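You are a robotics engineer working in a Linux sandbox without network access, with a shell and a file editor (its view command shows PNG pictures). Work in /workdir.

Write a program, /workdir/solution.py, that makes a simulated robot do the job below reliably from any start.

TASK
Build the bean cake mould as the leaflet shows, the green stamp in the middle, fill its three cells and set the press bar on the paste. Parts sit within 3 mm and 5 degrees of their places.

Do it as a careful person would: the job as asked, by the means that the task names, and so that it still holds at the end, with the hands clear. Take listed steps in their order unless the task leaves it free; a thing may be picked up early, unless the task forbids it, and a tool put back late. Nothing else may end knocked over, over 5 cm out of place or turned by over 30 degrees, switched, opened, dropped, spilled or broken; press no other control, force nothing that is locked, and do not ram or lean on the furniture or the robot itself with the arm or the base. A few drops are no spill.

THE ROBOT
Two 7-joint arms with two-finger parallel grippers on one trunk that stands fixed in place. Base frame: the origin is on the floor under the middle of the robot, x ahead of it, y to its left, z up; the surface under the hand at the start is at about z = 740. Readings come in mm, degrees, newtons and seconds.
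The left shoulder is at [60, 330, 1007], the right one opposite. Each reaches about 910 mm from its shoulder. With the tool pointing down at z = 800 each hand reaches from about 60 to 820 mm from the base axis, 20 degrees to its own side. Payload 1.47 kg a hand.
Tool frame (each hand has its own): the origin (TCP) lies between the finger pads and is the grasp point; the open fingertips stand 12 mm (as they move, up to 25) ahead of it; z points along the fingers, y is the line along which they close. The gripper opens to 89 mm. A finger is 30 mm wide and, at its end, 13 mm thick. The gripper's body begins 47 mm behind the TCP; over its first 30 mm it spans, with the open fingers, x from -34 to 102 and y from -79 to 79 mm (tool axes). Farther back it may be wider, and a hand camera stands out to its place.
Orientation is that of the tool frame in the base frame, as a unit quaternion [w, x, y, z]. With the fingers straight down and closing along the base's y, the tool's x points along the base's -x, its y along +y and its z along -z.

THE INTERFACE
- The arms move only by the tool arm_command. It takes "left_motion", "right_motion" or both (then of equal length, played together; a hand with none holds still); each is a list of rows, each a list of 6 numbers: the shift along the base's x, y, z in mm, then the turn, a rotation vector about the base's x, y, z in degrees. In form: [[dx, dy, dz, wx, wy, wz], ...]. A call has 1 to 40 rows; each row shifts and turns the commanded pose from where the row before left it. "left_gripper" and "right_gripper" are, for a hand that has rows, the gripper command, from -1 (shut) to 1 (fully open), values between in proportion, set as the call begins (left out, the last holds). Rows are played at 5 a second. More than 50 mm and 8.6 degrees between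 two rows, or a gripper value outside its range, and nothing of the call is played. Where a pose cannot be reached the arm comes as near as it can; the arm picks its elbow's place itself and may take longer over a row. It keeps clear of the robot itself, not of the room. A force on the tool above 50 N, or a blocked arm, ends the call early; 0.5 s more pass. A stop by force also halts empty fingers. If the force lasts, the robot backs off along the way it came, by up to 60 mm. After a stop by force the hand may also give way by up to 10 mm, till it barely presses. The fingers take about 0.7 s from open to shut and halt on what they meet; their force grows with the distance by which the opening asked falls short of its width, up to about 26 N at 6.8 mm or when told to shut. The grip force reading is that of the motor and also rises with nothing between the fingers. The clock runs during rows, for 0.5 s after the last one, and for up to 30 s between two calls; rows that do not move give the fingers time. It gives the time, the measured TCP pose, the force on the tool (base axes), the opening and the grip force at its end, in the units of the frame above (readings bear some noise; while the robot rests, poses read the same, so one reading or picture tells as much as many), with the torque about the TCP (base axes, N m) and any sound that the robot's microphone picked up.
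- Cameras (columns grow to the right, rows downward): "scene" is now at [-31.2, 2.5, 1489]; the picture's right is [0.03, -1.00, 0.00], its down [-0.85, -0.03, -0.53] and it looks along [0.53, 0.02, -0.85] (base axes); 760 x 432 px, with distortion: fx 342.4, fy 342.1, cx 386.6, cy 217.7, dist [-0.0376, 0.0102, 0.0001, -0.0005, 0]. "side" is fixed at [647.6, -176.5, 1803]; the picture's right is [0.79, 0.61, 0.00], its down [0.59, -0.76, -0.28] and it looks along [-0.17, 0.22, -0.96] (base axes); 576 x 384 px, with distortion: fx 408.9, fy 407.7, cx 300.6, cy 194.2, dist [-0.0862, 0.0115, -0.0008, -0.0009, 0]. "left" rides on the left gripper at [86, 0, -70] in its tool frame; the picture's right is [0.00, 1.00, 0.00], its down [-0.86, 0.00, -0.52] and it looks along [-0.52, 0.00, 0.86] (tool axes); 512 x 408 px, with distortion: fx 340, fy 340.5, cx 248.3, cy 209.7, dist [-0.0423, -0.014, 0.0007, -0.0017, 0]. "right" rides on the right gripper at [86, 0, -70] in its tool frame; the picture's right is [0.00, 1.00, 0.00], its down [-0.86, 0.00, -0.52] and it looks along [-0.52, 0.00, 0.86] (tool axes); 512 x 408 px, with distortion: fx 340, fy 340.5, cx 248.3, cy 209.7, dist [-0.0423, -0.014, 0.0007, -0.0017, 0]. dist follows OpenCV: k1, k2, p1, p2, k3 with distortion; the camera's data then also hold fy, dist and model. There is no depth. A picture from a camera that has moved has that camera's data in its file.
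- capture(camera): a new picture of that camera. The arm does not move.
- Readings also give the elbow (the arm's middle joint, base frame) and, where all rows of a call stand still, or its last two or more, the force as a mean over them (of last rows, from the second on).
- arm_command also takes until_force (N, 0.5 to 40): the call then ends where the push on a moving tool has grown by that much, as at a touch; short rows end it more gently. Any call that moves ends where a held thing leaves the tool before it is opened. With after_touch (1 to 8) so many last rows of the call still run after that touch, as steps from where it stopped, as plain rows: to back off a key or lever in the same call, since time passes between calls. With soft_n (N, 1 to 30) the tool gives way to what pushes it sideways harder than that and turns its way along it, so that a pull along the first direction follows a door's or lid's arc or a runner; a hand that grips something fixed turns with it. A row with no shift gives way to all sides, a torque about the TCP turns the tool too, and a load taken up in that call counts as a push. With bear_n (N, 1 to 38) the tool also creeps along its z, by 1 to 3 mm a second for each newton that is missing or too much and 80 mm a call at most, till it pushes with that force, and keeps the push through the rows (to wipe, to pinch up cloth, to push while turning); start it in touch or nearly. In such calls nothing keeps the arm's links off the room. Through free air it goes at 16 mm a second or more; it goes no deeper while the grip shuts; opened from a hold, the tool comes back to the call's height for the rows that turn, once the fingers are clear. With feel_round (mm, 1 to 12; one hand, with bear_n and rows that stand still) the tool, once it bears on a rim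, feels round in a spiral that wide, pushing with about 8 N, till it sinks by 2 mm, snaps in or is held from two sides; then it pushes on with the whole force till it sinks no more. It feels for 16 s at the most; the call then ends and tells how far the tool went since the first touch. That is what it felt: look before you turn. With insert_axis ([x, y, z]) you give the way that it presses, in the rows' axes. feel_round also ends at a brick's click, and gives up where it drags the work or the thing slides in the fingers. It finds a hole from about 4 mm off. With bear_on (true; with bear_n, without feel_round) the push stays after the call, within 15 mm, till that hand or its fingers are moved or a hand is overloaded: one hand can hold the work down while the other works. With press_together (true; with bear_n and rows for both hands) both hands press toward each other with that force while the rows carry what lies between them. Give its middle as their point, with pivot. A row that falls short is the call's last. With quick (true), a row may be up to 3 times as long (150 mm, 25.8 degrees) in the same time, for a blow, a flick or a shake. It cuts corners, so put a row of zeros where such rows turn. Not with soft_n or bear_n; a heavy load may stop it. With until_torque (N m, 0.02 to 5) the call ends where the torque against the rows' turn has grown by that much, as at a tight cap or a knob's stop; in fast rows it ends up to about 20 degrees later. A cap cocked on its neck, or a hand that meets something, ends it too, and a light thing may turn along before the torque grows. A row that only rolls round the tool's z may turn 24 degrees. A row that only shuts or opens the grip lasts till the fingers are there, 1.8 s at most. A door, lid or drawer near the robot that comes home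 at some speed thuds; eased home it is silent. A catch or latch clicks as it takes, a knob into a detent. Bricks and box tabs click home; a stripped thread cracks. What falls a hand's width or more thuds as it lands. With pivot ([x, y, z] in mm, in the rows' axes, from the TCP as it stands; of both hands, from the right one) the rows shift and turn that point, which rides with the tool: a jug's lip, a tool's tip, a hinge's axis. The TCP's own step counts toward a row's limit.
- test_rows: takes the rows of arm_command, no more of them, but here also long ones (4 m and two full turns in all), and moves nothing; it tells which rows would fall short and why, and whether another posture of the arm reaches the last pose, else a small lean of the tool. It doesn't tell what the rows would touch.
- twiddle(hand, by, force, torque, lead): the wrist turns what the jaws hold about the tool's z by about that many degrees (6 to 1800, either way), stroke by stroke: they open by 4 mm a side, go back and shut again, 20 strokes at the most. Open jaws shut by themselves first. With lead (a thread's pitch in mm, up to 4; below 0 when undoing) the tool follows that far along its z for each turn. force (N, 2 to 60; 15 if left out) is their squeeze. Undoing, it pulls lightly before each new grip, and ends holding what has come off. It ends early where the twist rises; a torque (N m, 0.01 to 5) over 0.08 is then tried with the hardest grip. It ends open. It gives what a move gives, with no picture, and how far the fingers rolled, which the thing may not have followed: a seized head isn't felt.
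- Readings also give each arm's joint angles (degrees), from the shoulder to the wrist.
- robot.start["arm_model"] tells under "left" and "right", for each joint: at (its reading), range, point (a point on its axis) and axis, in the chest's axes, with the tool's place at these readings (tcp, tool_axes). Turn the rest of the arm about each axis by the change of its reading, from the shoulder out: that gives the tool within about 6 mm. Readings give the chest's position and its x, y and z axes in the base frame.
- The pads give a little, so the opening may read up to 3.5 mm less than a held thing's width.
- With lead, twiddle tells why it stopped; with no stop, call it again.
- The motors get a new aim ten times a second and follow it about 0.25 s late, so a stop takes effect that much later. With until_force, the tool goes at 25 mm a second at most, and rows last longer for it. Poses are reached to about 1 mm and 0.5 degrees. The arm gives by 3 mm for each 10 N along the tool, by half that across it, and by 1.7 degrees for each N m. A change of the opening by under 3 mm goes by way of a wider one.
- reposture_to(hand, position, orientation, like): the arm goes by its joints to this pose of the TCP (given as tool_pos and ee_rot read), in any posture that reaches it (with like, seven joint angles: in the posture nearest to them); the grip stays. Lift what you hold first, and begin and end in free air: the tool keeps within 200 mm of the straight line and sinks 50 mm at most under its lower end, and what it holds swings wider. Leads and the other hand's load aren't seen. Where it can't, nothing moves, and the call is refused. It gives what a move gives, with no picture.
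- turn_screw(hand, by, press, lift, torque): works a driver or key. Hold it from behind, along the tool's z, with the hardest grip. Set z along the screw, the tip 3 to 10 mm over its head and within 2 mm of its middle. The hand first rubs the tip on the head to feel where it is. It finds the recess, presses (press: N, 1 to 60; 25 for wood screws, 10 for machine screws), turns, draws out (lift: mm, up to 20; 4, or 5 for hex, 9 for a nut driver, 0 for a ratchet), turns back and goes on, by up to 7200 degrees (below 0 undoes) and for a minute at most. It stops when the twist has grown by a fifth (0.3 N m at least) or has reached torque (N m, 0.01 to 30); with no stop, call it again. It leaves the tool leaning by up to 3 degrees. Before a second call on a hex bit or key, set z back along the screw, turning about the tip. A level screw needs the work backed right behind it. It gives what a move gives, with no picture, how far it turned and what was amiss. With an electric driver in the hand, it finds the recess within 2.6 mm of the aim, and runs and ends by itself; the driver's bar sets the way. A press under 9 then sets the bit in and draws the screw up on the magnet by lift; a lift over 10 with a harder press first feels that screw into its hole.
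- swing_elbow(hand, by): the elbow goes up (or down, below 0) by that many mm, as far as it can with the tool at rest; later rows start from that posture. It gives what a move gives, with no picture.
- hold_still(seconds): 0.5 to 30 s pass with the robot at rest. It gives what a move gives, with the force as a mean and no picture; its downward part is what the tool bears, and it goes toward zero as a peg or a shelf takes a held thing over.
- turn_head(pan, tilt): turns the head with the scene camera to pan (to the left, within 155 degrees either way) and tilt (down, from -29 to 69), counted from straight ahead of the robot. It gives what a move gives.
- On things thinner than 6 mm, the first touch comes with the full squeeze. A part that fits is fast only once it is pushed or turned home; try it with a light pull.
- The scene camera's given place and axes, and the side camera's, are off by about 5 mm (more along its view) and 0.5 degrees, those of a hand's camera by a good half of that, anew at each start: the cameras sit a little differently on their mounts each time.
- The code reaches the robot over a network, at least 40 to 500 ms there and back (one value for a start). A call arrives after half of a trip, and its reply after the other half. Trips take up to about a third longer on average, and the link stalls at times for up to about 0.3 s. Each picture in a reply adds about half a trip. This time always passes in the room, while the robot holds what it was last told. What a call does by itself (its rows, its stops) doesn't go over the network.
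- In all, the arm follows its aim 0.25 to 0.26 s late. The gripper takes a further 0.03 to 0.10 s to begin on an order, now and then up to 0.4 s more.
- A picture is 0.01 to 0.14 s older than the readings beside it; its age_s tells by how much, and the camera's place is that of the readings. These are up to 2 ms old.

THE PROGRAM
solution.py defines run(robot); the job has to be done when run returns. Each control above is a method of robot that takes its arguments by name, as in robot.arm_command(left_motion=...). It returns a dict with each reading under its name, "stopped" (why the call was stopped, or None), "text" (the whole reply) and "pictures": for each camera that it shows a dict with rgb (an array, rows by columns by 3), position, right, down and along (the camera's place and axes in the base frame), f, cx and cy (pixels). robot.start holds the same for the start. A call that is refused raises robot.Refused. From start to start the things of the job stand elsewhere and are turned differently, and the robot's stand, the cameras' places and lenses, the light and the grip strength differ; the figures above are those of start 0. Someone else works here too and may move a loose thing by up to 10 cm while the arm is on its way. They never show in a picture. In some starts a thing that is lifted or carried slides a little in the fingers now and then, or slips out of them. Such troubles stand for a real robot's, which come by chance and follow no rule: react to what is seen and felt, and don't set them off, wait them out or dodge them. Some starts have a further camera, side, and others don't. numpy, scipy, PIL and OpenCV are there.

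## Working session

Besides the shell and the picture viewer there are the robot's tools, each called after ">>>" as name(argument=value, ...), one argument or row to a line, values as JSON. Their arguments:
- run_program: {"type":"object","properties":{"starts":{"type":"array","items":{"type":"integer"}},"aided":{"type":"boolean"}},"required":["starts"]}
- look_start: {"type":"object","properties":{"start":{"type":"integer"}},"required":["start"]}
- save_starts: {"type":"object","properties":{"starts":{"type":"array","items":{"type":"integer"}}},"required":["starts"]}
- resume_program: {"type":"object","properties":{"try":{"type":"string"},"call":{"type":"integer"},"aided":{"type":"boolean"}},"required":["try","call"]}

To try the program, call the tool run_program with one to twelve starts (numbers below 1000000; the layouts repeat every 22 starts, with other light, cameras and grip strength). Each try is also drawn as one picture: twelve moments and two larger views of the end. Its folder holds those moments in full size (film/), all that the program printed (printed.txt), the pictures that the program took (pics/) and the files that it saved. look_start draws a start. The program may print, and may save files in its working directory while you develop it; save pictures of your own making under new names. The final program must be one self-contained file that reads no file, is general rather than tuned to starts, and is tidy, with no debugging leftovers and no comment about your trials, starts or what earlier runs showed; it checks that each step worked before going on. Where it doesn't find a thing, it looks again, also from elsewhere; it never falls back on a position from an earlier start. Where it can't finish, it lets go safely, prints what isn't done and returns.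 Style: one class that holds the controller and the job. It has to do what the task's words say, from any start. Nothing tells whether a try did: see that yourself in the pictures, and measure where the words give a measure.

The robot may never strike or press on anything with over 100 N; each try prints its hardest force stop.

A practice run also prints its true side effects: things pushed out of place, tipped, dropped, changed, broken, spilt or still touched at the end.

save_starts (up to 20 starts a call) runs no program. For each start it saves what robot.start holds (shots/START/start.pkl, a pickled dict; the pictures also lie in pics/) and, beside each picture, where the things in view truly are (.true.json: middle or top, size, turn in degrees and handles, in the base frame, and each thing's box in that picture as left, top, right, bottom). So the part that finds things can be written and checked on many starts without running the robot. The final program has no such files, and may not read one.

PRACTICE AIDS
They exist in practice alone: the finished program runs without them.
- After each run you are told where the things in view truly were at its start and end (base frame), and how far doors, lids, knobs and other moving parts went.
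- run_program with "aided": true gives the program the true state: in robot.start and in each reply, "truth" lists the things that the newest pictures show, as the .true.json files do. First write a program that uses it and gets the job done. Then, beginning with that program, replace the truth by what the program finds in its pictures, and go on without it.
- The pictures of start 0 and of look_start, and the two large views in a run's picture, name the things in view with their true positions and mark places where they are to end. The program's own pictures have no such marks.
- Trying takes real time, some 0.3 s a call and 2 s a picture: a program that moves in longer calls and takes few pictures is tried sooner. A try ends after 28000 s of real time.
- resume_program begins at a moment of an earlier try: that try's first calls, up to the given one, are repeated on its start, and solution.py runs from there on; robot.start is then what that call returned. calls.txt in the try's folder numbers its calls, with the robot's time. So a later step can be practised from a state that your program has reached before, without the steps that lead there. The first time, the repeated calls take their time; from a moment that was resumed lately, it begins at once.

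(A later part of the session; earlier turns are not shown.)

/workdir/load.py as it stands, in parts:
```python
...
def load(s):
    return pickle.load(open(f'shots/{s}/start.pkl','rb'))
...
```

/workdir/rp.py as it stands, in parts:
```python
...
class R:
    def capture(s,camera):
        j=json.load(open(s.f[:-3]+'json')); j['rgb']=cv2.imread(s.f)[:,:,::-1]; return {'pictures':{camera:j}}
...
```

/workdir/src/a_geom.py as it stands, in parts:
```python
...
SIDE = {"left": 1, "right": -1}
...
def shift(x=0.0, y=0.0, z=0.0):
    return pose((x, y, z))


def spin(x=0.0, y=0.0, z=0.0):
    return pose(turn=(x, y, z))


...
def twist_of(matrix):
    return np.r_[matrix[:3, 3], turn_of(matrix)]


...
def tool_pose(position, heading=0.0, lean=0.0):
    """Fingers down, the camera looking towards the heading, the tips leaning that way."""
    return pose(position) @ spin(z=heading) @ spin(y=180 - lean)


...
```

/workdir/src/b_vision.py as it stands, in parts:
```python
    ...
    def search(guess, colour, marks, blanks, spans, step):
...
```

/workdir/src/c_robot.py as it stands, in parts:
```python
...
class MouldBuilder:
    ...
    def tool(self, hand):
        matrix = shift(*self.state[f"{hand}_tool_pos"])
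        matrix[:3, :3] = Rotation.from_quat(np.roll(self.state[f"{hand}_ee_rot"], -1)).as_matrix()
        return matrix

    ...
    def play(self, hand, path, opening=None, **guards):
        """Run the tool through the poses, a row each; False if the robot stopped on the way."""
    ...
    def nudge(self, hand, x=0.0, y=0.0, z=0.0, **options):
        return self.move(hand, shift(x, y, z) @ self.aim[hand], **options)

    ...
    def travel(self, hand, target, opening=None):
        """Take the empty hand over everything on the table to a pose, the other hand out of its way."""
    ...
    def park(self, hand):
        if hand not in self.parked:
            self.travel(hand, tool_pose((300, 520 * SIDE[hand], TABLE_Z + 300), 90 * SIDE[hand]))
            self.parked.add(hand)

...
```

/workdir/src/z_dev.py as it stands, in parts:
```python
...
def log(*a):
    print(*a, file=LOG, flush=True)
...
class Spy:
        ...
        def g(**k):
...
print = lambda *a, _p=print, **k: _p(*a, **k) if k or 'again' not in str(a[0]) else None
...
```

View /workdir/pics/m.png

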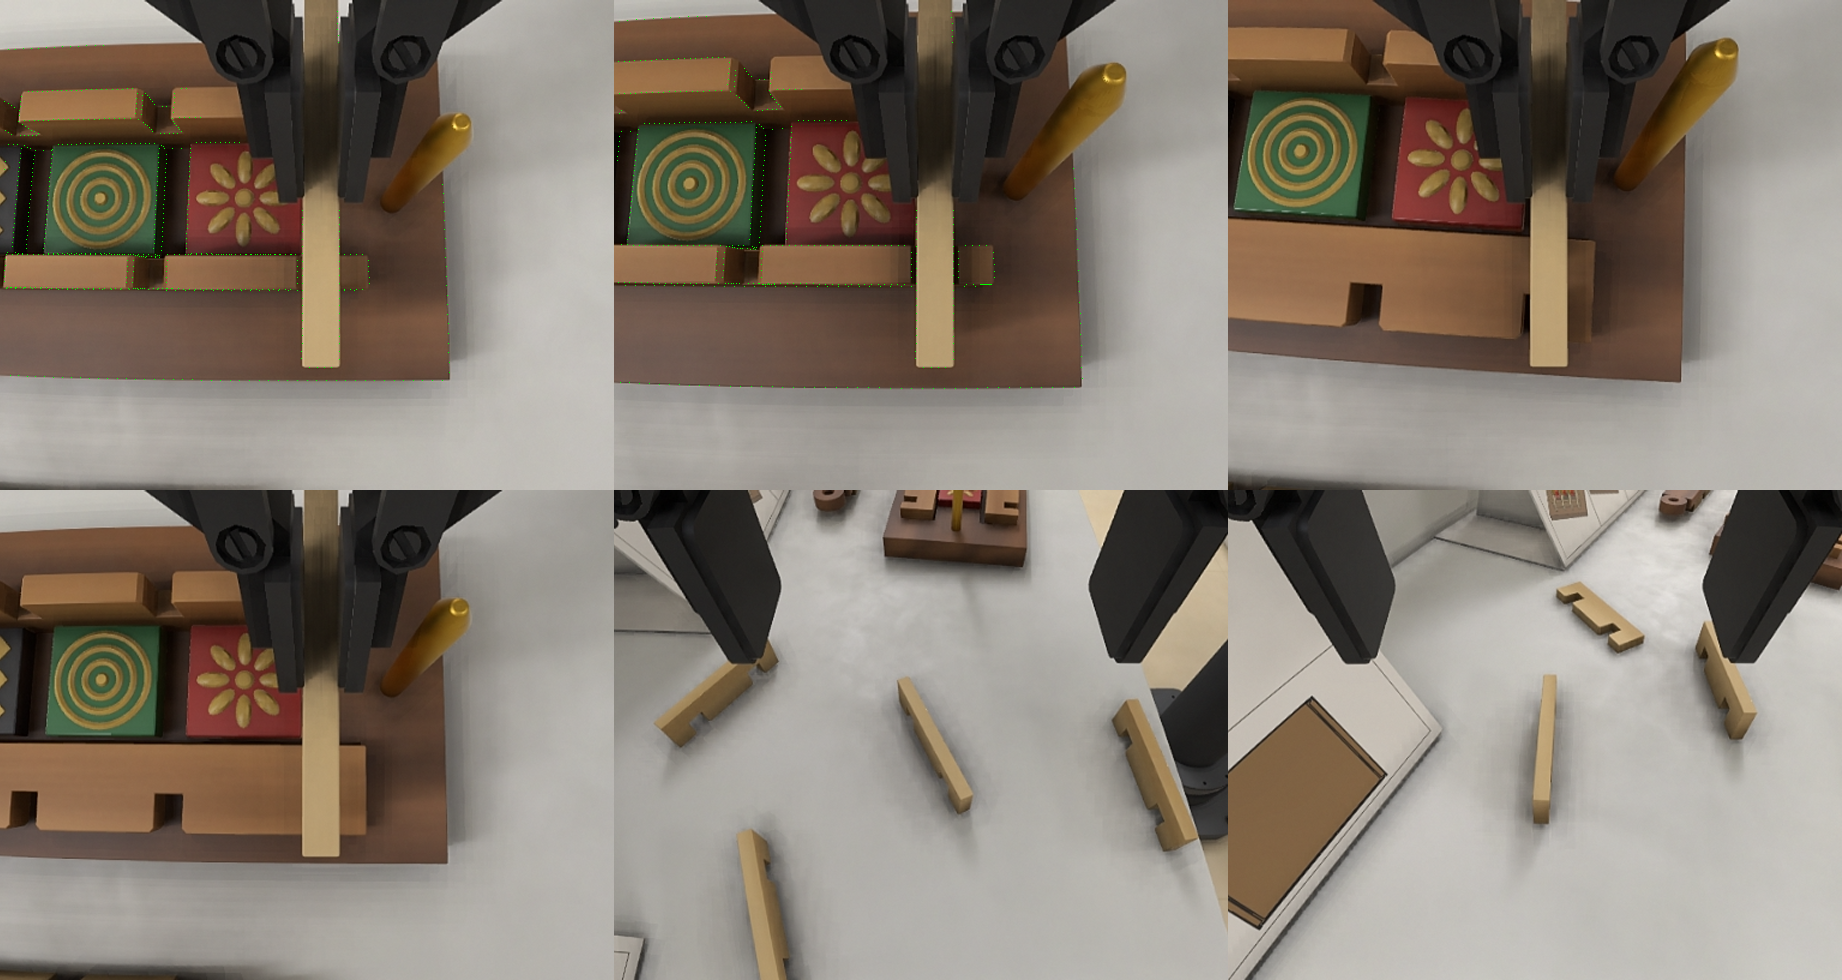

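```bash
cd /workdir && cat > t36.py <<'E'
from dev import *
CAMERA = shift(86.2, 0, -69.2) @ spin(y=-31.1) @ spin(z=90)
for d in sorted(glob.glob('shots/*/start.pkl'), key=lambda s:int(s.split('/')[1])):
    s=pickle.load(open(d,'rb')); out=[]
    for h in SIDE:
        t=shift(*s[h+'_tool_pos']); t[:3,:3]=Rotation.from_quat(np.roll(s[h+'_ee_rot'],-1)).as_matrix()
        p=s['pictures'][h]; g=shift(*p['position']); g[:3,:3]=Rotation.from_matrix(np.array([p[k] for k in ('right','down','along')]).T).as_matrix()
        out.append(twist_of(inv(t)@g@inv(CAMERA)))
    print(d.split('/')[1],*out)
E
python3 t36.py
```

```text
0 [ 0.61  0.51  0.51 -0.05  0.01  0.03] [-0.18 -0.18  0.12 -0.04  0.02  0.02]
1 [ 0.25  0.04  0.24  0.01 -0.04 -0.03] [-0.57 -0.13 -0.19 -0.   -0.06 -0.04]
2 [-0.21  0.38 -0.01  0.07 -0.01  0.09] [ 0.24 -0.47 -0.25  0.08  0.04  0.11]
3 [-0.11  0.62 -0.04 -0.07 -0.09  0.04] [-0.11 -0.05 -0.14 -0.08 -0.09  0.03]
4 [-0.39  0.19  0.01  0.02  0.01 -0.08] [ 0.53 -0.11  0.04  0.01  0.03 -0.07]
5 [-0.44 -0.19  0.15 -0.01 -0.03  0.06] [ 0.51 -0.06 -0.02 -0.01  0.04 -0.01]
6 [-0.13  0.37  0.16 -0.02 -0.03  0.04] [ 0.25 -0.29 -0.19 -0.02 -0.01 -0.04]
7 [ 0.3  -0.72  0.27  0.06 -0.08  0.1 ] [-0.41  0.26 -0.46  0.09 -0.06  0.04]
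8 [ 0.39  0.11  0.19 -0.04 -0.01  0.03] [-0.22  0.19 -0.03 -0.06 -0.02  0.05]
9 [-1.03 -0.37  1.77 -0.11 -0.02  0.  ] [-0.07  0.85  0.03 -0.09  0.02  0.04]
10 [-0.64  0.01  0.25 -0.   -0.03 -0.01] [ 0.16 -0.06 -0.05  0.   -0.03 -0.03]
11 [-0.1  -0.27  0.07  0.04 -0.08 -0.05] [ 0.07  0.35 -0.36  0.02 -0.11 -0.05]
12 [ 0.22  0.54  0.62  0.    0.02 -0.03] [-0.3   0.05  0.2  -0.    0.   -0.03]
13 [ 0.57  0.33  0.04 -0.03 -0.11  0.01] [-0.12 -0.44 -0.45 -0.01 -0.1   0.04]
14 [ 0.67  0.29  0.26  0.04 -0.03  0.05] [-0.05 -0.34  0.04  0.05 -0.04  0.05]
15 [ 0.05  0.24 -0.06  0.04 -0.04  0.07] [ 0.2  -0.4  -0.4   0.05  0.    0.09]
16 [ 0.12 -0.5  -0.33 -0.06 -0.15  0.05] [-0.36  0.38 -0.3  -0.06 -0.13  0.06]
17 [ 0.47  0.02  0.44  0.03 -0.11 -0.04] [-0.33  0.2  -0.07  0.05 -0.11 -0.04]
18 [-0.41 -0.16  0.26 -0.   -0.09 -0.02] [ 0.4   0.32 -0.33  0.01 -0.08 -0.02]
19 [-0.84  0.16  0.12 -0.03 -0.12 -0.01] [ 0.2   0.19 -0.33 -0.02 -0.08  0.02]
20 [ 0.57  0.2  -0.04 -0.05 -0.03 -0.03] [-0.29 -0.   -0.42 -0.03  0.04 -0.15]
21 [ 0.54  0.02  0.32 -0.01 -0.05  0.06] [-0.36  0.07 -0.3   0.05 -0.02  0.  ]
1016 [-0.13 -0.86  0.54  0.08 -0.11  0.11] [ 0.    0.25 -0.02  0.08 -0.08  0.1 ]
1018 [ 0.31 -0.54  0.19 -0.06 -0.07  0.07] [-0.64  0.22 -0.08 -0.04 -0.12  0.09]
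1019 [ 0.04  0.35  0.25 -0.06  0.04  0.08] [ 0.14 -0.54 -0.28 -0.03  0.06  0.01]
1022 [ 1.53 -0.14  1.33 -0.03  0.02  0.05] [ 0.61  0.15 -0.19 -0.    0.01  0.04]
```

```bash
cd /workdir && cat mk.sh && cat src/a_geom.py src/b_vision.py src/path.py src/c_robot.py > solution.py && cat >> solution.py <<'E'

def run(robot):
    np.set_printoptions(precision=2, suppress=True, linewidth=200)
    b = MouldBuilder(robot)
    for hand in SIDE: b.park(hand)
    for hand, side in SIDE.items():
        for p, heading, lean in (((500,100,900),0,0),((500,100,900),90,0),((500,100,900),-90,0),((620,60,900),90,24),((650,350,900),0,0),((420,300,900),45,0),((600,-60,900),0,-20)):
            t = tool_pose((p[0], p[1]*side, p[2]), heading*side, lean)
            b.travel(hand, t)
            out = robot.capture(camera=hand)
            if hand == 'left' and p == (500,100,900) and heading == 0: print([k for k in out])
            pic = out['pictures'][hand]
            g = shift(*pic['position']); g[:3,:3] = Rotation.from_matrix(np.array([pic[k] for k in ('right','down','along')]).T).as_matrix()
            vt = g @ inv(CAMERA)
            print(hand, p, heading, lean, 'tool frame', twist_of(inv(b.tool(hand)) @ vt), 'base', (vt - b.tool(hand))[:3,3], 'aim-reading', (b.aim[hand]-b.tool(hand))[:3,3], np.array(out[hand+'_tool_pos'])-b.tool(hand)[:3,3] if hand+'_tool_pos' in out else None)
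E
grep -h "meas" runs/030_start1016/log.txt | awk '{print $12,$13,$14}' | head -60 | tr '\n' ';'; grep TAKE runs/030_start1016/log.txt | cut -c1-30
```

```text
cat src/a_geom.py src/b_vision.py src/path.py src/c_robot.py src/z_dev.py > solution.py
[ -n "$1" ] && echo "$1" >> solution.py
python3 -m py_compile solution.py
held 0.1 0.3;held 0.1 0.3;held 0.5 0.5;held 0.9 0.3;held 0.1 0.3;held 0.3 0.3;held 1.0 0.2;held 0.5 0.1;held -1.8 0.3;held -2.0 0.3;held -2.1 0.3;held -2.2 0.3;held 1.2 0.1;held 1.2 0.1;held 1.2 0.1;held 1.2 0.1;-0.1, -3.1] |;held 1.3 0.1;held 0.2 0.0;held 0.2 0.1;held 0.2 0.0;held 0.1 0.1;held -1.7 0.1;held -1.8 0.1;held -1.7 0.1;held -1.1 0.1;1.3, -1.1] |;held -1.2 0.1;held 2.1 0.1;held 2.2 0.1;held 1.7 0.2;held 1.7 0.2;held 1.2 0.2;held -0.2 0.2;held -0.2 0.3;held -0.2 0.3;held -0.1 0.2;held -0.7 0.1;held -0.7 0.1;held -0.7 0.1;held -0.7 0.1;held 1.7 0.3;held 1.7 0.3;held 1.6 0.3;held 1.5 0.3;held -0.1 0.4;held -0.3 0.3;held -0.3 0.3;held -0.2 0.4;held 0.2 0.3;held 0.3 0.3;held 0.3 0.3;held 0.4 0.3;held -0.0 0.2;held -0.0 0.2;held 0.0 0.2;held -0.1 0.2;TAKE green stamp right #56 v14
TAKE red stamp right #79 v22 t
TAKE black stamp right #104 v3
TAKE rail left #139 v42 t=275 
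TAKE rail left #166 v52 t=332 
TAKE slat left #199 v63 t=395 
TAKE slat left #224 v72 t=477 
TAKE slat left #251 v81 t=565 
TAKE slat left #274 v89 t=608 
TAKE paste right #309 v101 t=6
TAKE paste right #330 v106 t=7
TAKE paste right #353 v114 t=8
TAKE paste right #376 v122 t=8
TAKE press bar left #411 v133 
```

>>> run_program(
  starts=[1022],
)

```text
start 1022: the program ran to its end; ended at 111 s after 61 calls; force stops 0; side effects: none; picture: runs/032_start1022/film.png
truly, at the start (base frame, mm): mould board middle [623.0, -23.0, 796.0], turned -95.0 degrees; mould rail middle [508.0, 57.0, 757.0], turned -90.0 degrees; mould rail middle [570.0, 283.0, 757.0], turned -104.0 degrees; cross slat middle [659.0, 348.0, 755.0], turned 115.0 degrees; cross slat middle [832.0, 298.0, 755.0], turned 54.0 degrees; cross slat middle [497.0, 373.0, 755.0], turned 96.0 degrees; cross slat middle [760.0, 472.0, 755.0], turned 111.0 degrees; flower stamp middle [513.0, -411.0, 748.0], turned 2.0 degrees; ring stamp middle [532.0, -237.0, 748.0], turned 164.0 degrees; lattice stamp middle [529.0, -325.0, 748.0], turned -110.0 degrees; bean paste block middle [840.0, -312.0, 757.0], turned -110.0 degrees; bean paste block middle [512.0, -484.0, 757.0], turned 131.0 degrees; bean paste block middle [647.0, -257.0, 761.0], turned 165.0 degrees; press bar middle [765.0, -100.0, 765.0], turned -95.0 degrees; paste tray middle [638.0, -318.0, 744.0], turned -88.0 degrees
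truly, at the end (base frame, mm): mould board middle [623.0, -23.0, 796.0], turned -95.0 degrees; mould rail middle [508.0, 57.0, 757.0], turned -90.0 degrees; mould rail middle [570.0, 283.0, 757.0], turned -104.0 degrees; cross slat middle [659.0, 348.0, 755.0], turned 115.0 degrees; cross slat middle [832.0, 298.0, 755.0], turned 54.0 degrees; cross slat middle [497.0, 373.0, 755.0], turned 96.0 degrees; cross slat middle [760.0, 472.0, 755.0], turned 111.0 degrees; flower stamp middle [513.0, -411.0, 748.0], turned 2.0 degrees; ring stamp middle [532.0, -237.0, 748.0], turned 164.0 degrees; lattice stamp middle [529.0, -325.0, 748.0], turned -110.0 degrees; bean paste block middle [840.0, -312.0, 757.0], turned -110.0 degrees; bean paste block middle [512.0, -484.0, 757.0], turned 131.0 degrees; bean paste block middle [647.0, -257.0, 761.0], turned 165.0 degrees; press bar middle [765.0, -100.0, 765.0], turned -95.0 degrees; leaflet middle [934.0, 7.0, 873.0], turned -94.0 degrees; paste tray middle [638.0, -318.0, 744.0], turned -88.0 degrees
['stopped', 'text', 'taken', 'pictures']
left (500, 100, 900) 0 0 tool frame [ 2.07 -0.02  1.75 -0.06  0.08 -0.05] base [-2.06 -0.02 -1.75] aim-reading [ 0.1 -0.8 -0.6] None
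left (500, 100, 900) 90 0 tool frame [ 1.78 -0.15  1.13 -0.11 -0.1  -0.01] base [ 0.15 -1.78 -1.13] aim-reading [ 0.6 -0.2  0.2] None
left (500, 100, 900) -90 0 tool frame [ 1.95  0.04  1.83  0.14  0.04 -0.01] base [ 0.04  1.95 -1.83] aim-reading [0.3 0.2 0.6] None
left (620, 60, 900) 90 24 tool frame [ 2.75 -0.55  1.23  0.   -0.04  0.1 ] base [ 0.55 -2.   -2.25] aim-reading [ 0.2 -0.1  0.3] None
left (650, 350, 900) 0 0 tool frame [ 1.61  0.45  2.03 -0.07  0.09  0.02] base [-1.61  0.45 -2.03] aim-reading [-0.1  0.1 -1.3] None
left (420, 300, 900) 45 0 tool frame [ 1.51 -0.24  1.62 -0.05 -0.11  0.01] base [-0.91 -1.24 -1.62] aim-reading [0.3 0.1 0.5] None
left (600, -60, 900) 0 -20 tool frame [ 1.23 -0.2   1.17 -0.07 -0.05  0.02] base [-1.56 -0.2  -0.68] aim-reading [ 0.35 -0.44  0.89] None
right (500, 100, 900) 0 0 tool frame [ 0.21 -0.08 -0.07  0.05 -0.03 -0.01] base [-0.21 -0.08  0.07] aim-reading [-0.3 -0.1 -0.8] None
right (500, 100, 900) 90 0 tool frame [ 0.01 -0.38 -0.39 -0.05  0.01 -0.03] base [-0.38  0.01  0.39] aim-reading [ 0.8 -0.9  0.1] None
right (500, 100, 900) -90 0 tool frame [-0.69  0.61  0.49 -0.09  0.09  0.04] base [-0.61  0.69 -0.49] aim-reading [-0.3  0.2 -0.2] None
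right (620, 60, 900) 90 24 tool frame [ 0.62 -0.47  0.38  0.12  0.07  0.01] base [-0.47  0.41 -0.6 ] aim-reading [-0.2 -0.3 -0.8] None
right (650, 350, 900) 0 0 tool frame [-0.    0.44 -0.58 -0.01 -0.04 -0.  ] base [0.01 0.44 0.58] aim-reading [0.1 1.2 0.2] None
right (420, 300, 900) 45 0 tool frame [ 0.22 -0.41  0.71  0.02  0.05 -0.04] base [-0.45 -0.14 -0.71] aim-reading [ 0.4 -0.1 -0.8] None
right (600, -60, 900) 0 -20 tool frame [ 0.2   0.75 -0.02 -0.11 -0.03  0.03] base [-0.18  0.75  0.08] aim-reading [-0.02  0.5   0.62] None
```

```bash
cd /workdir && cat > t37.py <<'E'
import glob,re,numpy as np
rows=[]
for f in sorted(glob.glob('runs/02[3-9]_*/log.txt')+glob.glob('runs/030_*/log.txt')):
    L=open(f).read().split('\n'); kind=None
    for i,l in enumerate(L):
        if l.startswith('TAKE'): kind=l.split()[1]; hand='left' if ' left ' in l else 'right'; n=0
        if 'since the first touch' in l and 'meas' in L[i-1] and 'meas' in L[i+1]:
            g=lambda s:[float(x) for x in s.split('off')[1].split('|')[0].split()]
            a,b=g(L[i-1]),g(L[i+1]); bd=L[i+1].split('board')[1].split('|')[0]
            rows.append((kind,np.hypot(*a[:2]),f[5:18],a[:3],b[:3],bd,re.search(r'\[.*?\]',l).group()))
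for k in ('slat','rail','press','green','red','black'):
    R=sorted((r for r in rows if r[0]==k),key=lambda r:r[1])
    print(k,len(R),'ok',sum(r[4][2]<2.2 for r in R))
    for r in R:
        if r[1]>1.6 or r[4][2]>2.2: print('   %.1f'%r[1],*r[2:])
E
python3 t37.py; sed -n 1,140p src/path.py
```

```text
slat 25 ok 21
   0.3 030_start1018 [0.2, 0.2, 20.3] [2.2, 0.6, 2.4]  -0.4 0.4 0.0 -0.0 0.87  [-2.8, -1.8, -15.5]
   0.9 030_start1018 [-0.0, 0.9, 20.2] [1.5, 0.0, 3.8]  0.2 -0.3 -0.3 -0.0 0.79  [-1.1, 0.8, -15.4]
   0.9 030_start1018 [0.5, 0.8, 21.0] [1.8, 0.9, 2.9]  -0.2 0.5 -0.1 -0.0 0.75  [-2.8, -1.5, -15.5]
   3.9 030_start1022 [3.9, 0.2, 13.2] [8.4, 1.8, 13.0]  -0.0 -0.2 -0.1 0.1 0.65  [5.8, -0.3, -1.0]
rail 11 ok 11
   1.7 026_start67/l [-1.6, -0.7, 4.4] [-0.5, 1.2, 1.6]  -0.1 -0.1 0.0 0.0 0.98  [-2.6, 1.8, -2.9]
   1.9 027_start72/l [-1.9, -0.4, 2.7] [0.9, 0.6, 0.2]  0.5 0.5 0.0 0.0 0.99  [-2.8, 1.8, -2.5]
   2.4 030_start1022 [2.4, -0.0, 2.1] [-0.7, 0.4, -0.2]  -0.4 1.7 0.1 -0.4 0.97  [-3.6, -1.5, -2.5]
   2.5 030_start1022 [2.5, -0.1, 1.9] [-0.3, -0.1, -0.4]  0.4 0.4 -0.0 0.0 1.00  [0.1, -1.8, -2.6]
   2.5 026_start66/l [-1.4, -2.1, 4.7] [0.7, 0.1, -0.3]  0.2 0.1 -0.0 0.1 0.89  [-2.9, 1.5, -4.9]
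press 2 ok 2
green 8 ok 8
   1.7 026_start59/l [1.4, 1.0, 4.3] [-0.3, 0.5, -0.0]  -1.2 0.1 0.1 -0.1 0.79  [-0.4, -1.3, -6.3]
red 10 ok 10
black 18 ok 18
   2.1 029_start1004 [1.9, -0.8, 2.8] [1.2, -0.3, -0.8]  -0.1 0.3 0.1 -0.1 0.98  [-0.7, -0.3, -3.9]


def straight_path(start, end, step):
    """Poses from start (left out) to end, no farther apart than a step and 8 degrees."""
    turn, travel = turn_of(inv(start) @ end), end[:3, 3] - start[:3, 3]
    count = int(np.ceil(max(1, norm(travel) / step, norm(turn) / 8)))
    return [shift(*share * travel) @ start @ spin(*share * turn) for share in np.arange(1, count + 1) / count]


def path_through(poses, step=35.0):
    return [one for start, end in zip(poses, poses[1:]) if not np.allclose(start, end)
            for one in straight_path(start, end, step)]


def rows_between(poses):
    return [np.r_[(after - before)[:3, 3], turn_of(after @ inv(before))].tolist()
            for before, after in zip(poses, poses[1:])]


def nearest_on_path(poses, tool):
    """Where on a path a stopped tool's commanded pose lies; the tool's own pose if it is far off."""
    fine = [poses[0]] + path_through(poses, 0.25)
    offsets = [norm((p - tool)[:3, 3]) + 50 * norm((p - tool)[:3, :3]) for p in fine]
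    return fine[np.argmin(offsets)] if min(offsets) < 5 else tool


# ---------------------------------------------------------------- grips and seats

def make_grips(yaws, width, top, depth, offsets, leans, cants, extra_cost=0.0):
    """Ways to hold a part by its sides, the fingers' lowest corner at a depth under its top.

    A lean is about the closing line. A cant is across it, so the part tilts as the pads close.
    """
    grips = []
    for yaw, offset, lean, cant in product(yaws, offsets, leans, cants):
        inside = (depth - 15 * np.sin(np.radians(abs(lean)))) / np.cos(np.radians(lean))
        middle = shift(offset, 0, top - depth / 2) @ spin(z=yaw)
        fingers = shift(z=depth / 2) @ spin(y=180 - lean) @ shift(z=inside - tip_reach(width))
        tilt = np.sin(np.radians(abs(cant)))
        rise = max(0.0, width / 2 * tilt - (top - depth / 2) * (1 - np.cos(np.radians(cant))))
        grips.append(SimpleNamespace(
            width=width, hold=middle @ fingers, take=shift(z=rise) @ middle @ spin(x=cant) @ fingers,
            opening=round(min(FULL_OPENING, width + 9 + 1.5 * depth * tilt)), cant=cant,
            release=round(width + (4 if width < 20 else 7)),
            cost=extra_cost + abs(offset) / 4 + max(-0.6 * lean, lean) + 2.5 * abs(cant)))
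    return grips


def either_way(*values):
    return [0, *values, *(-value for value in values)]


QUARTERS, HALVES = (0, 90, 180, 270), (0, 180)
STAMP_GRIPS = make_grips(QUARTERS, 47, 14, 6.5, [0], either_way(6, 12), [0])
GRIPS = {
    "green stamp": STAMP_GRIPS, "red stamp": STAMP_GRIPS, "black stamp": STAMP_GRIPS,
    "rail": make_grips(HALVES, 12, 35, 17, either_way(20, 45), either_way(10, 20), either_way(12, 24)),
    "slat": make_grips(HALVES, 10, 30, 16, either_way(7), either_way(10, 18, 24, 30, 36), either_way(12, 22, 32)),
    "paste": make_grips(QUARTERS, 42, 34, 12, [0], either_way(8, 16, 23, 30), either_way(8)),
    "press bar": (make_grips(HALVES, 22, 50, 20, [0], either_way(10, 20), either_way(6, 12))
                  + make_grips((90, 270), 80, 50, 20, [0], either_way(10, 20), [0], extra_cost=20)),
}


def all_round_grips(blocks, axes):
    """Ways to take a part that rests on any side, by one of its blocks, closing along one of its axes."""
    grips = []
    for block, rest, yaw in product(blocks, RESTS, QUARTERS):
        frame = shift(*block.mean(0)) @ inv(rest) @ spin(z=yaw)
        _, width, height = np.abs(frame[:3, :3].T @ np.ptp(block, axis=0)).round()
        if "xyz"[np.abs(frame[:3, 1]).argmax()] in axes:
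            depth = min(height - 2.5, 17)
            for grip in make_grips([0], width, height, depth, [0], either_way(15, 30, 45), either_way(12)):
                grip.hold, grip.take = (frame @ shift(z=-height / 2) @ tool for tool in (grip.hold, grip.take))
                grips.append(grip)
    return grips


ANY_GRIPS = {
    **{kind: all_round_grips([SHAPES[kind].hull], "xy") for kind in GRIPS if "stamp" in kind},
    "rail": all_round_grips([box((x - 20, x + 20), 6, (0, 35)) for x in (-60, 0, 60)], "yz"),
    "slat": all_round_grips([box((x - 15, x + 15), 5, (0, 30)) for x in (-40, 0, 40)], "yz"),
    "paste": all_round_grips([SHAPES["paste"].hull], "xyz"),
    "press bar": all_round_grips([box((x - 22, x + 22), 22, (0, 26)) for x in (-60, 60)], "yz"),
}


def press_grips(shape, where):
    """Ways to press on the top of a part with the lowest edge of the shut fingers."""
    heights = height_map([(shape, where)], where[:3, 3])
    for along, heading, lean in product(either_way(0.7), range(0, 360, 45), either_way(20, 40, 56)):
        point = mapped(where, shape.middle + (along * shape.hull[1, 0], 0, 0))
        point[2] = heights(point)
        tool = inv(where) @ tool_pose(point, heading, lean) @ shift(-15 * np.sign(lean), 0, -tip_reach(0))
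        yield SimpleNamespace(hold=tool, take=tool, opening=0, release=0, cost=abs(lean) / 2 + 20 * abs(along))


def make_seat(kind, x, y, z, sink, turns, yaw=0.0, play=1.9):
    """A place on the board: how far the part sinks into it, the turns under which it fits alike, its play there."""
    places = [shift(x, y, z) @ spin(z=yaw + turn) for turn in turns]
    return SimpleNamespace(kind=kind, places=places, sink=sink, play=play)


def make_job(part=None, hand=None, grip=None, cost=np.inf, seat=None, sink=0):
    """One trip of a hand with a part: to a seat (a pose on the board) or, without one, to a free place."""
    return SimpleNamespace(part=part, hand=hand, grip=grip, cost=cost, seat=seat, sink=sink,
                           held=grip and inv(grip.hold), origin=None, helper=None, meeting=None, drag=None)


# In the leaflet's order. The board's x points to the robot's left.
STAMP_PLACES = {"green stamp": 0, "red stamp": 60, "black stamp": -60}
SEATS = ([make_seat(kind, x, 0, 21, 5, QUARTERS) for kind, x in STAMP_PLACES.items()]
         + [make_seat("rail", 0, y, 21, 5, HALVES) for y in (-31, 31)]
         + [make_seat("slat", x, 0, 26, 30, HALVES, yaw=90) for x in (90, -90, 30, -30)]
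         + [make_seat("paste", x, 0, 36, 20, QUARTERS) for x in (0, 60, -60)]
         + [make_seat("press bar", 0, 0, 70, 42, HALVES, play=2.9)])
LAYERS = (range(0, 3), range(3, 5), range(5, 9), range(9, 12), range(12, 13))
```

```bash
cd /workdir && cat res.py ed.py; cat src/b_vision.py | sed -n 215,454p
```

```text
# res.py RUN VIEW : dev build that resumes with the knowledge held at that view
from dev import *
import subprocess
V=views_of(sys.argv[1]); i=int(sys.argv[2]); v=V[i]
mount={c:(inv(w.given)@w.pose).tolist() for w in V[:i+1] for c in [w.camera]}
loose=[(k,p.tolist()) for k,p in v.loose]
homes=[(k,p.tolist()) for k,p in V[15].loose if p[2,3]<742.5 and not any(norm((p-q)[:3,3])<15 for _,q in v.loose)]
code=f'''
def _survey(self):
    self.board=np.array({v.board.tolist()}); self.leaflet=np.array({v.leaflet.tolist()})
    self.mount.update({{k:np.array(m) for k,m in {mount}.items()}})
    for i,w in {({k:w.tolist() for k,w in v.built.items()})}.items(): self.record(i,np.array(w))
    for k,p in {loose}: self.note(k,np.array(p))
    self.homes=[SimpleNamespace(kind=k,pose=np.array(p)) for k,p in {homes}]
    self.parked={{h for h in SIDE if abs(self.tool(h)[1,3])>500 and self.tool(h)[0,3]<320}}
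    {sys.argv[3] if len(sys.argv)>3 else 'pass'}
Dev.survey=_survey
{sys.argv[4] if len(sys.argv)>4 else ''}
'''
open('solution.py','w').write(''.join(open('src/'+f).read() for f in ('a_geom.py','b_vision.py','path.py','c_robot.py','z_dev.py'))+code)
print('call',v.call,v.caller,len(v.built),[(k,p[:3,3].round()) for k,p in v.loose if 'slat' in k or 'green' in k])
def sub(f,a,b):
    f='src/'+f; s=open(f).read(); assert s.count(a)==1,(f,a,s.count(a)); open(f,'w').write(s.replace(a,b))
def between(f,a,b,new):
    f='src/'+f; s=open(f).read(); assert s.count(a)==1,(a,s.count(a)); i=s.index(a); j=s.index(b,i+1) if b else len(s); open(f,'w').write(s[:i]+new+s[j:])
def grid_poses(start, frame, *steps):
    """The start pose moved about the frame by each combination of the steps (x, y, z and turns)."""
    return frame @ twist_poses(np.stack(np.meshgrid(*steps), -1).reshape(-1, 6).astype(float)) @ inv(frame) @ start


def steps(span, step):
    return np.arange(-span, span + step / 2, step)


def in_colour(views, fields, points):
    """Whether a point shows the colour in some view, and another colour in none."""
    values = np.array([colour_at(view, field, mapped(inv(view.pose), points)) for view, field in zip(views, fields)])
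    return (values > 0.4).any(0), ~(values < 0.15).any(0)


def table_poses(views, fields, shape, zone, step):
    """Poses of a part standing in a zone (a box) that the colour in the views leaves possible."""
    size = np.ptp(shape.hull, axis=0)
    x, y = np.meshgrid(*(np.arange(low, high, step) for low, high in zone.T[:2]))
    places = np.c_[x.ravel(), y.ravel(), np.full(x.size, zone[0, 2] + shape.middle[2])]
    places = places[np.logical_and(*in_colour(views, fields, places))]
    poses = []
    for yaw in np.arange(0, 90 if size[0] == size[1] else 180, min(7.5, 90 * step / size[0])):
        turned = spin(z=yaw) @ shift(*-shape.middle)
        keep = places
        for reach in (0.4, -0.4, 0.2, -0.2):
            keep = keep[in_colour(views, fields, keep + reach * size[0] * turned[:3, 0])[1]]
        beside = [in_colour(views, fields, keep + side * 1.5 * norm(size[1:]) * turned[:3, 1]) for side in (-1, 1)]
        keep = keep[~np.all(beside, axis=(0, 1))]
        some = np.tile(turned, (len(keep), 1, 1))
        some[:, :3, 3] += keep
        poses.append(some)
    return np.concatenate(poses)


def best_poses(views, fields, shape, poses, count, apart, least):
    """The best scoring poses, no two with both their ends nearer to each other than apart."""
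    scores = np.concatenate([np.zeros(0)] + [outline_scores(views, fields, shape, poses[i:i + 2000])
                                             for i in range(0, len(poses), 2000)])
    middles = poses[:, :3, :3] @ shape.middle + poses[:, :3, 3]
    axes = poses[:, :3, 0] * (shape.hull[1, 0] - shape.hull[1, 1])
    found = []
    while len(found) < count and scores.max(initial=0) > least:
        best = scores.argmax()
        found.append(poses[best])
        swing = np.minimum(norm(axes - axes[best], axis=1), norm(axes + axes[best], axis=1))
        scores[norm(middles - middles[best], axis=1) + swing < apart] = 0
    return found


def likeliest(fits, expected):
    """Of several fits (pose, support) the one with the most support; of like ones, the nearest to a pose."""
    return max(fits, key=lambda fit: fit[1] - 0.008 * norm(twist_of(inv(expected) @ fit[0])))


def best_fit(views, shape, guesses, spread, solids, reaches=(4, 2.5, 1.5, 0.8, 0.5)):
    """The likeliest edge fit from several guesses, the first of them the expected pose; and its support."""
    return likeliest([fit_edges(views, shape, guess, guess @ shift(*shape.middle), spread, solids, reaches)
                      for guess in guesses], guesses[0])


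def fit_near(views, shape, guess, solids, span, turn, spread=RESTING):
    """Search and fit a part within span mm and turn degrees of a guess, in the plane that it rests on."""
    if shape.colour == "yellow":
        spread = np.maximum(spread, (0, 0, 2, 0, 0, 0))  # paste may lie on the tray
    fields = colour_fields(views, shape.colour, solids)
    frame = shift(*mapped(guess, shape.middle))
    across, round_z = steps(span, max(1.0, span / 7)), steps(turn, turn / 4)
    poses = grid_poses(guess, frame, across, across, 0, 0, 0, round_z)
    guesses = [guess] + best_poses(views, fields, shape, poses, 3, 4, 0.3)
    if shape.hull[1, 0] > 50:
        guesses += [guesses[:2][-1] @ shift(along) for along in (-12, -6, 6, 12)]
    return best_fit(views, shape, guesses, spread, solids)


def find_parts(views, kind, zone, solids, count):
    """Poses of up to count parts of a kind that stand upright in a zone, the clearest first."""
    def free(where, others):
        return all(box_distance(boxes, mapped(inv(other) @ where, shape.points)) > margin - 3
                   for other, boxes, margin in others)

    shape = SHAPES[kind]
    fields = colour_fields(views, shape.colour, solids)
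    guesses = best_poses(views, fields, shape, table_poses(views, fields, shape, zone, 5.0), 10 * count + 5, 22, 0.4)
    found, clear = [], []
    for guess in islice((guess for guess in guesses if free(guess, clear)), 2 * count + 3):
        where, support = fit_near(views, shape, guess, solids, 4, 6)
        score = support * outline_scores(views, fields, shape, where[None])[0]
        if support > 0.6 and score > 0.4 and face_agrees(views, shape, where):
            found.append((score, where))
        if support > 0.8 and score > 0.55:
            clear.append((where, shape.boxes, 3))
    kept = []
    for _, where in sorted(found, key=lambda one: -one[0]):
        if free(where, kept + solids):
            kept.append((where, shape.boxes, 3))
    return [where for where, _, _ in kept[:count]]


def face_agrees(views, shape, where):
    """For a stamp, whether its gilt pattern shows just if the pose has it face up."""
    if shape.colour not in ("green", "red", "black") or abs(where[2, 2]) < 0.5:
        return True
    face = mapped(where, np.array(list(product(steps(16, 2), steps(16, 2), [14]))))
    gilt = np.array([colour_at(view, view.maps["gilt"], mapped(inv(view.pose), face)) for view in views])
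    return (np.nansum(gilt) > 0.08 * np.isfinite(gilt).sum()) == (where[2, 2] > 0)


def find_fallen(views, shape, last, things, scatter=70):
    """The pose of a part that lies in any way, on anything, round its last pose; None if it does not show."""
    things = [(other, where @ shift(25) if other is LEAFLET else where) for other, where in things]
    solids = [(where, other.boxes, -0.5) for other, where in things]
    fields = colour_fields(views, shape.colour)
    heights = height_map(things, mapped(last, shape.middle))
    core = np.concatenate([box_edges(one + [[2], [-2]], step=14.0)[:, 0] for one in shape.boxes])
    random = np.random.default_rng(0)

    def misfit(poses):
        """How much each pose floats in the air or reaches into other things."""
        points = core @ poses[:, :3, :3].transpose(0, 2, 1) + poses[:, None, :3, 3]
        above = points[..., 2] - heights(points)
        return 0.02 * np.maximum(0, above.min(1) - 7) + 1.5 * (above < -3.5).mean(1)

    def scores(poses):
        return outline_scores(views, fields, shape, poses) - misfit(poses)

    def turned(poses, turns):
        return poses @ shift(*shape.middle) @ turns @ shift(*-shape.middle)

    def rated(guesses):
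        where, support = best_fit(views, shape, guesses, (5, 5, 5, 10, 10, 10), solids)
        where, support = best_fit(views, shape, [where], (5, 5, 5, 10, 10, 10), solids)
        sound = misfit(where[None])[0] < 0.3 and face_agrees(views, shape, where)
        return sound * (support + 0.5 * scores(where[None])[0]), support * sound, where

    places = random.normal(mapped(last, shape.middle), scatter, (300000, 3))
    places[:, 2] = heights(places) + random.uniform(0, 45, len(places))
    places = places[np.logical_and(*in_colour(views, fields, places))]
    if not len(places):
        return None
    found = []
    for rest in RESTS:
        twists = np.c_[random.choice(places, 8000), np.zeros((8000, 2)), random.normal(yaw_of(last), 15, 8000)]
        twists[::2, 5] = random.uniform(-180, 180, 4000)
        leans = twist_poses(random.normal(0, (0, 0, 0, 10, 7, 0), (8000, 6)))
        poses = turned(twist_poses(twists) @ rest @ shift(*-shape.middle), leans)
        for keep, spread in ((120, 4), (60, 3), (30, 2), (15, 2), (8, 1), (4, 1)):
            poses = poses[np.argsort(-np.concatenate([scores(some) for some in np.array_split(poses, 4)]))[:keep]]
            nudges = twist_poses(random.normal(0, spread, (1200, 6)))
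            poses = np.r_[poses, turned(np.repeat(poses, 1200 // keep, 0), nudges)]
        found.append(rated(poses[:4]))
    for count, turns in ((2, RESTS[1:]), (1, [spin(x=roll) for roll in (0, -20, 20)])):
        for _, _, where in sorted(found, key=lambda one: -one[0])[:count]:
            found += [rated([turned(where, turn)]) for turn in turns]
    _, support, where = max(found, key=lambda one: one[0])
    if shape.colour == "yellow" and where[2, 2] < -0.3:
        where = turned(where, spin(x=180))
    return where if support > 0.55 else None


def confirmed(views, shape, where, solids):
    """Whether two of the views each show a part plainly at a pose."""
    def shows(view):
        middle = mapped(inv(view.pose) @ where, shape.middle)
        return project(view, middle)[1] and fit_edges([view], shape, where, where, [0.01] * 6, solids, [0.7])[1] > 0.65
    return sum(map(shows, views)) >= 2


def find_leaflet(views, board):
    """The leaflet's pose behind the board, or None; it is known by its brown drawings and measured by its rules."""
    def search(guess, colour, marks, blanks, spans, step):
        across, up = np.concatenate([marks, blanks]).T
        points = mapped(spin(y=LEAFLET_SLOPE), np.c_[0 * up, across, up])
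        signs = np.repeat([1, -1], [len(marks), len(blanks)])
        poses = grid_poses(guess, guess, *(steps(span, step) for span in spans[:2]), 0, 0, 0, steps(spans[2], step / 2))
        scores = 0
        for view, field in zip(views, colour_fields(views, colour)):
            local = inv(view.pose) @ poses
            values = colour_at(view, field, points @ local[:, :3, :3].transpose(0, 2, 1) + local[:, None, :3, 3])
            scores = scores + np.nansum((2 * values - 1) * signs, axis=1) / len(points)
        return poses[scores.argmax()], scores.max()

    drawings = np.c_[[147, 49, -49, -147] * 2, [196] * 4 + [60, 60, 78, 72]][:, None]
    drawn = (drawings + [(0, -8), (-28, -8), (28, 0), (-12, -12), (12, -5), (0, 8)]).reshape(-1, 2)
    blank = (drawings + [(0, 45), (0, -38), (-49, 25), (49, -25), (-49, -35), (49, 40)]).reshape(-1, 2)
    where = shift(board[0, 3] + 260, board[1, 3], TABLE_Z)
    for spans, step in (((180, 300, 30), 12), ((15, 24, 7.5), 3)):
        where, score = search(where, "wood", drawn, blank, spans, step)
    if score < 0.5:
        return None
    ruled = np.array([*product(steps(190, 20), (1, 10.5, 142)), *product(steps(200, 100), range(20, 140, 15))])
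    for spans, step in (((26, 16, 5), 2), ((2, 2, 1), 0.5)):
        where, _ = search(where, "rule", ruled, ruled + (4, 4), spans, step)
    return where


# ---------------------------------------------------------------- the arm

WRIST_LENGTH, WRIST_REACH = 246.0, 725.0


def arm_forward(arm, angles):
    """The tool's pose in the chest's frame, and how it moves (mm, degrees) per degree of each joint."""
    axes, points = np.array(arm["axis"]), np.array(arm["point"])
    turns = Rotation.from_rotvec(axes * (angles - arm["at"])[:, None], degrees=True).as_matrix()
    rotation, offset = np.eye(3), np.zeros(3)
    for i, turn in enumerate(turns):
        offset = offset + rotation @ (points[i] - turn @ points[i])
        rotation = rotation @ turn
        axes[i], points[i] = rotation @ axes[i], rotation @ points[i] + offset
    tool = shift(*rotation @ arm["tcp"] + offset)
    tool[:3, :3] = rotation @ np.array(arm["tool_axes"]).T
    return tool, np.c_[np.radians(np.cross(axes, tool[:3, 3] - points)), axes].T


def arm_posture(arm, target):
    """Joint angles that reach a pose in the chest's frame with the elbow high and bent, or None."""
    limits = np.array(arm["range"]) + (8, -8)
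    limits[3] = (40, 177)
    radial = target[:3, 3] - arm["point"][0]
    if norm(radial - WRIST_LENGTH * target[:3, 2]) > WRIST_REACH:
        return None
    guess = np.array([np.degrees(np.arctan2(radial[1], radial[0])) * arm["axis"][0][2], 10, 0, 100, 0, 65, 0])
    tool, rates = arm_forward(arm, guess)
    roll = (turn_of(target @ inv(tool)) @ rates[3:, 6] + 180) % 360 - 180
    for last in [roll] + [roll - 360 * np.sign(roll)] * int(abs(roll) > 140):
        angles = np.r_[guess[:6], last]
        for _ in range(24):
            tool, rates = arm_forward(arm, angles)
            error = np.r_[target[:3, 3] - tool[:3, 3], turn_of(target @ inv(tool))]
            beyond = np.clip(angles, *limits.T) - angles
            rows = np.r_[rates, np.diag(3.0 * (beyond != 0)), 0.02 * np.eye(7)[2:3], 0.05 * np.eye(7)]
            step = np.linalg.lstsq(rows, np.r_[error, 3 * beyond, -0.02 * angles[2], np.zeros(7)], rcond=None)[0]
            angles = angles + step * min(1, 20 / np.abs(step).max())
            reached = np.abs(error).max() < 0.7
            if np.abs(step).max() < (0.2 if reached else 0.02):
                break
        if reached and np.abs(beyond).max() < 2 and abs(angles[2]) < 75:
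            return angles
    return None
```

```bash
cd /workdir && cat src/a_geom.py src/b_vision.py src/path.py src/c_robot.py > solution.py && cat >> solution.py <<'E'

def run(robot):
    np.set_printoptions(precision=2, suppress=True, linewidth=200)
    b = MouldBuilder(robot)
    for hand in SIDE: b.park(hand)
    hand = 'left'
    b.travel(hand, tool_pose((620,60,900),90,24))
    def rep(tag):
        pic = robot.capture(camera=hand)['pictures'][hand]
        g = shift(*pic['position']); g[:3,:3] = Rotation.from_matrix(np.array([pic[k] for k in ('right','down','along')]).T).as_matrix()
        vt = g @ inv(CAMERA)
        print(tag, 'view-read', (vt - b.tool(hand))[:3,3], 'aim-read', (b.aim[hand]-b.tool(hand))[:3,3], 'aim-view', (b.aim[hand]-vt)[:3,3])
    rep('0')
    b.play(hand, [b.aim[hand]]*2); rep('still')
    for d in (-1,-2,-3,-12,-15,3,12,-1,-1,-10):
        b.nudge(hand, z=d, step=15); rep(d)
E
```

```text
(no output)
```

>>> run_program(
  starts=[1022],
  aided=true,
)

```text
start 1022: the program ran to its end; ended at 28 s after 29 calls; force stops 0; side effects: none; picture: runs/033_start1022/film.png
truly, at the start (base frame, mm): mould board middle [623.0, -23.0, 796.0], turned -95.0 degrees; mould rail middle [508.0, 57.0, 757.0], turned -90.0 degrees; mould rail middle [570.0, 283.0, 757.0], turned -104.0 degrees; cross slat middle [659.0, 348.0, 755.0], turned 115.0 degrees; cross slat middle [832.0, 298.0, 755.0], turned 54.0 degrees; cross slat middle [497.0, 373.0, 755.0], turned 96.0 degrees; cross slat middle [760.0, 472.0, 755.0], turned 111.0 degrees; flower stamp middle [513.0, -411.0, 748.0], turned 2.0 degrees; ring stamp middle [532.0, -237.0, 748.0], turned 164.0 degrees; lattice stamp middle [529.0, -325.0,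 748.0], turned -110.0 degrees; bean paste block middle [840.0, -312.0, 757.0], turned -110.0 degrees; bean paste block middle [512.0, -484.0, 757.0], turned 131.0 degrees; bean paste block middle [647.0, -257.0, 761.0], turned 165.0 degrees; press bar middle [765.0, -100.0, 765.0], turned -95.0 degrees; paste tray middle [638.0, -318.0, 744.0], turned -88.0 degrees
truly, at the end (base frame, mm): mould board middle [623.0, -23.0, 796.0], turned -95.0 degrees; mould rail middle [508.0, 57.0, 757.0], turned -90.0 degrees; mould rail middle [570.0, 283.0, 757.0], turned -104.0 degrees; cross slat middle [659.0, 348.0, 755.0], turned 115.0 degrees; cross slat middle [832.0, 298.0, 755.0], turned 54.0 degrees; cross slat middle [497.0, 373.0, 755.0], turned 96.0 degrees; cross slat middle [760.0, 472.0, 755.0], turned 111.0 degrees; flower stamp middle [513.0, -411.0, 748.0], turned 2.0 degrees; ring stamp middle [532.0, -237.0, 748.0], turned 164.0 degrees; lattice stamp middle [529.0, -325.0, 748.0], turned -110.0 degrees; bean paste block middle [840.0, -312.0, 757.0], turned -110.0 degrees; bean paste block middle [512.0, -484.0, 757.0], turned 131.0 degrees; bean paste block middle [647.0, -257.0, 761.0], turned 165.0 degrees; press bar middle [765.0, -100.0, 765.0], turned -95.0 degrees; leaflet middle [934.0, 7.0, 873.0], turned -94.0 degrees; paste tray middle [638.0, -318.0, 744.0], turned -88.0 degrees
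0 view-read [ 0.57 -1.8  -1.95] aim-read [ 0.3 -0.7 -0.2] aim-view [-0.27  1.1   1.75]
still view-read [ 0.49 -1.6  -2.15] aim-read [ 0.3 -0.5 -0.5] aim-view [-0.19  1.1   1.65]
-1 view-read [ 0.37 -2.1  -1.73] aim-read [ 0.1 -0.7  0. ] aim-view [-0.27  1.4   1.73]
-2 view-read [ 0.77 -1.91 -2.06] aim-read [ 0.2 -0.7 -0.1] aim-view [-0.57  1.21  1.96]
-3 view-read [ 0.5  -1.89 -1.61] aim-read [0.3 0.4 0. ] aim-view [-0.2   2.29  1.61]
-12 view-read [ 0.39 -1.8  -2.34] aim-read [ 0.1  0.2 -0.1] aim-view [-0.29  2.    2.24]
-15 view-read [ 0.37 -1.79 -1.91] aim-read [ 0.6 -0.4  0.4] aim-view [0.23 1.39 2.31]
3 view-read [ 0.08 -1.7  -2.15] aim-read [-0.5 -0.3  0.2] aim-view [-0.58  1.4   2.35]
12 view-read [ 0.64 -1.5  -1.93] aim-read [0.2 0.6 0.5] aim-view [-0.44  2.1   2.43]
-1 view-read [ 0.27 -1.79 -2.51] aim-read [-0.2  0.4  0.2] aim-view [-0.47  2.19  2.71]
-1 view-read [ 0.39 -1.89 -2.11] aim-read [0.  0.3 0.4] aim-view [-0.39  2.19  2.51]
-10 view-read [ 0.39 -1.49 -2.01] aim-read [-0.4  0.7 -0.2] aim-view [-0.79  2.19  1.81]
```

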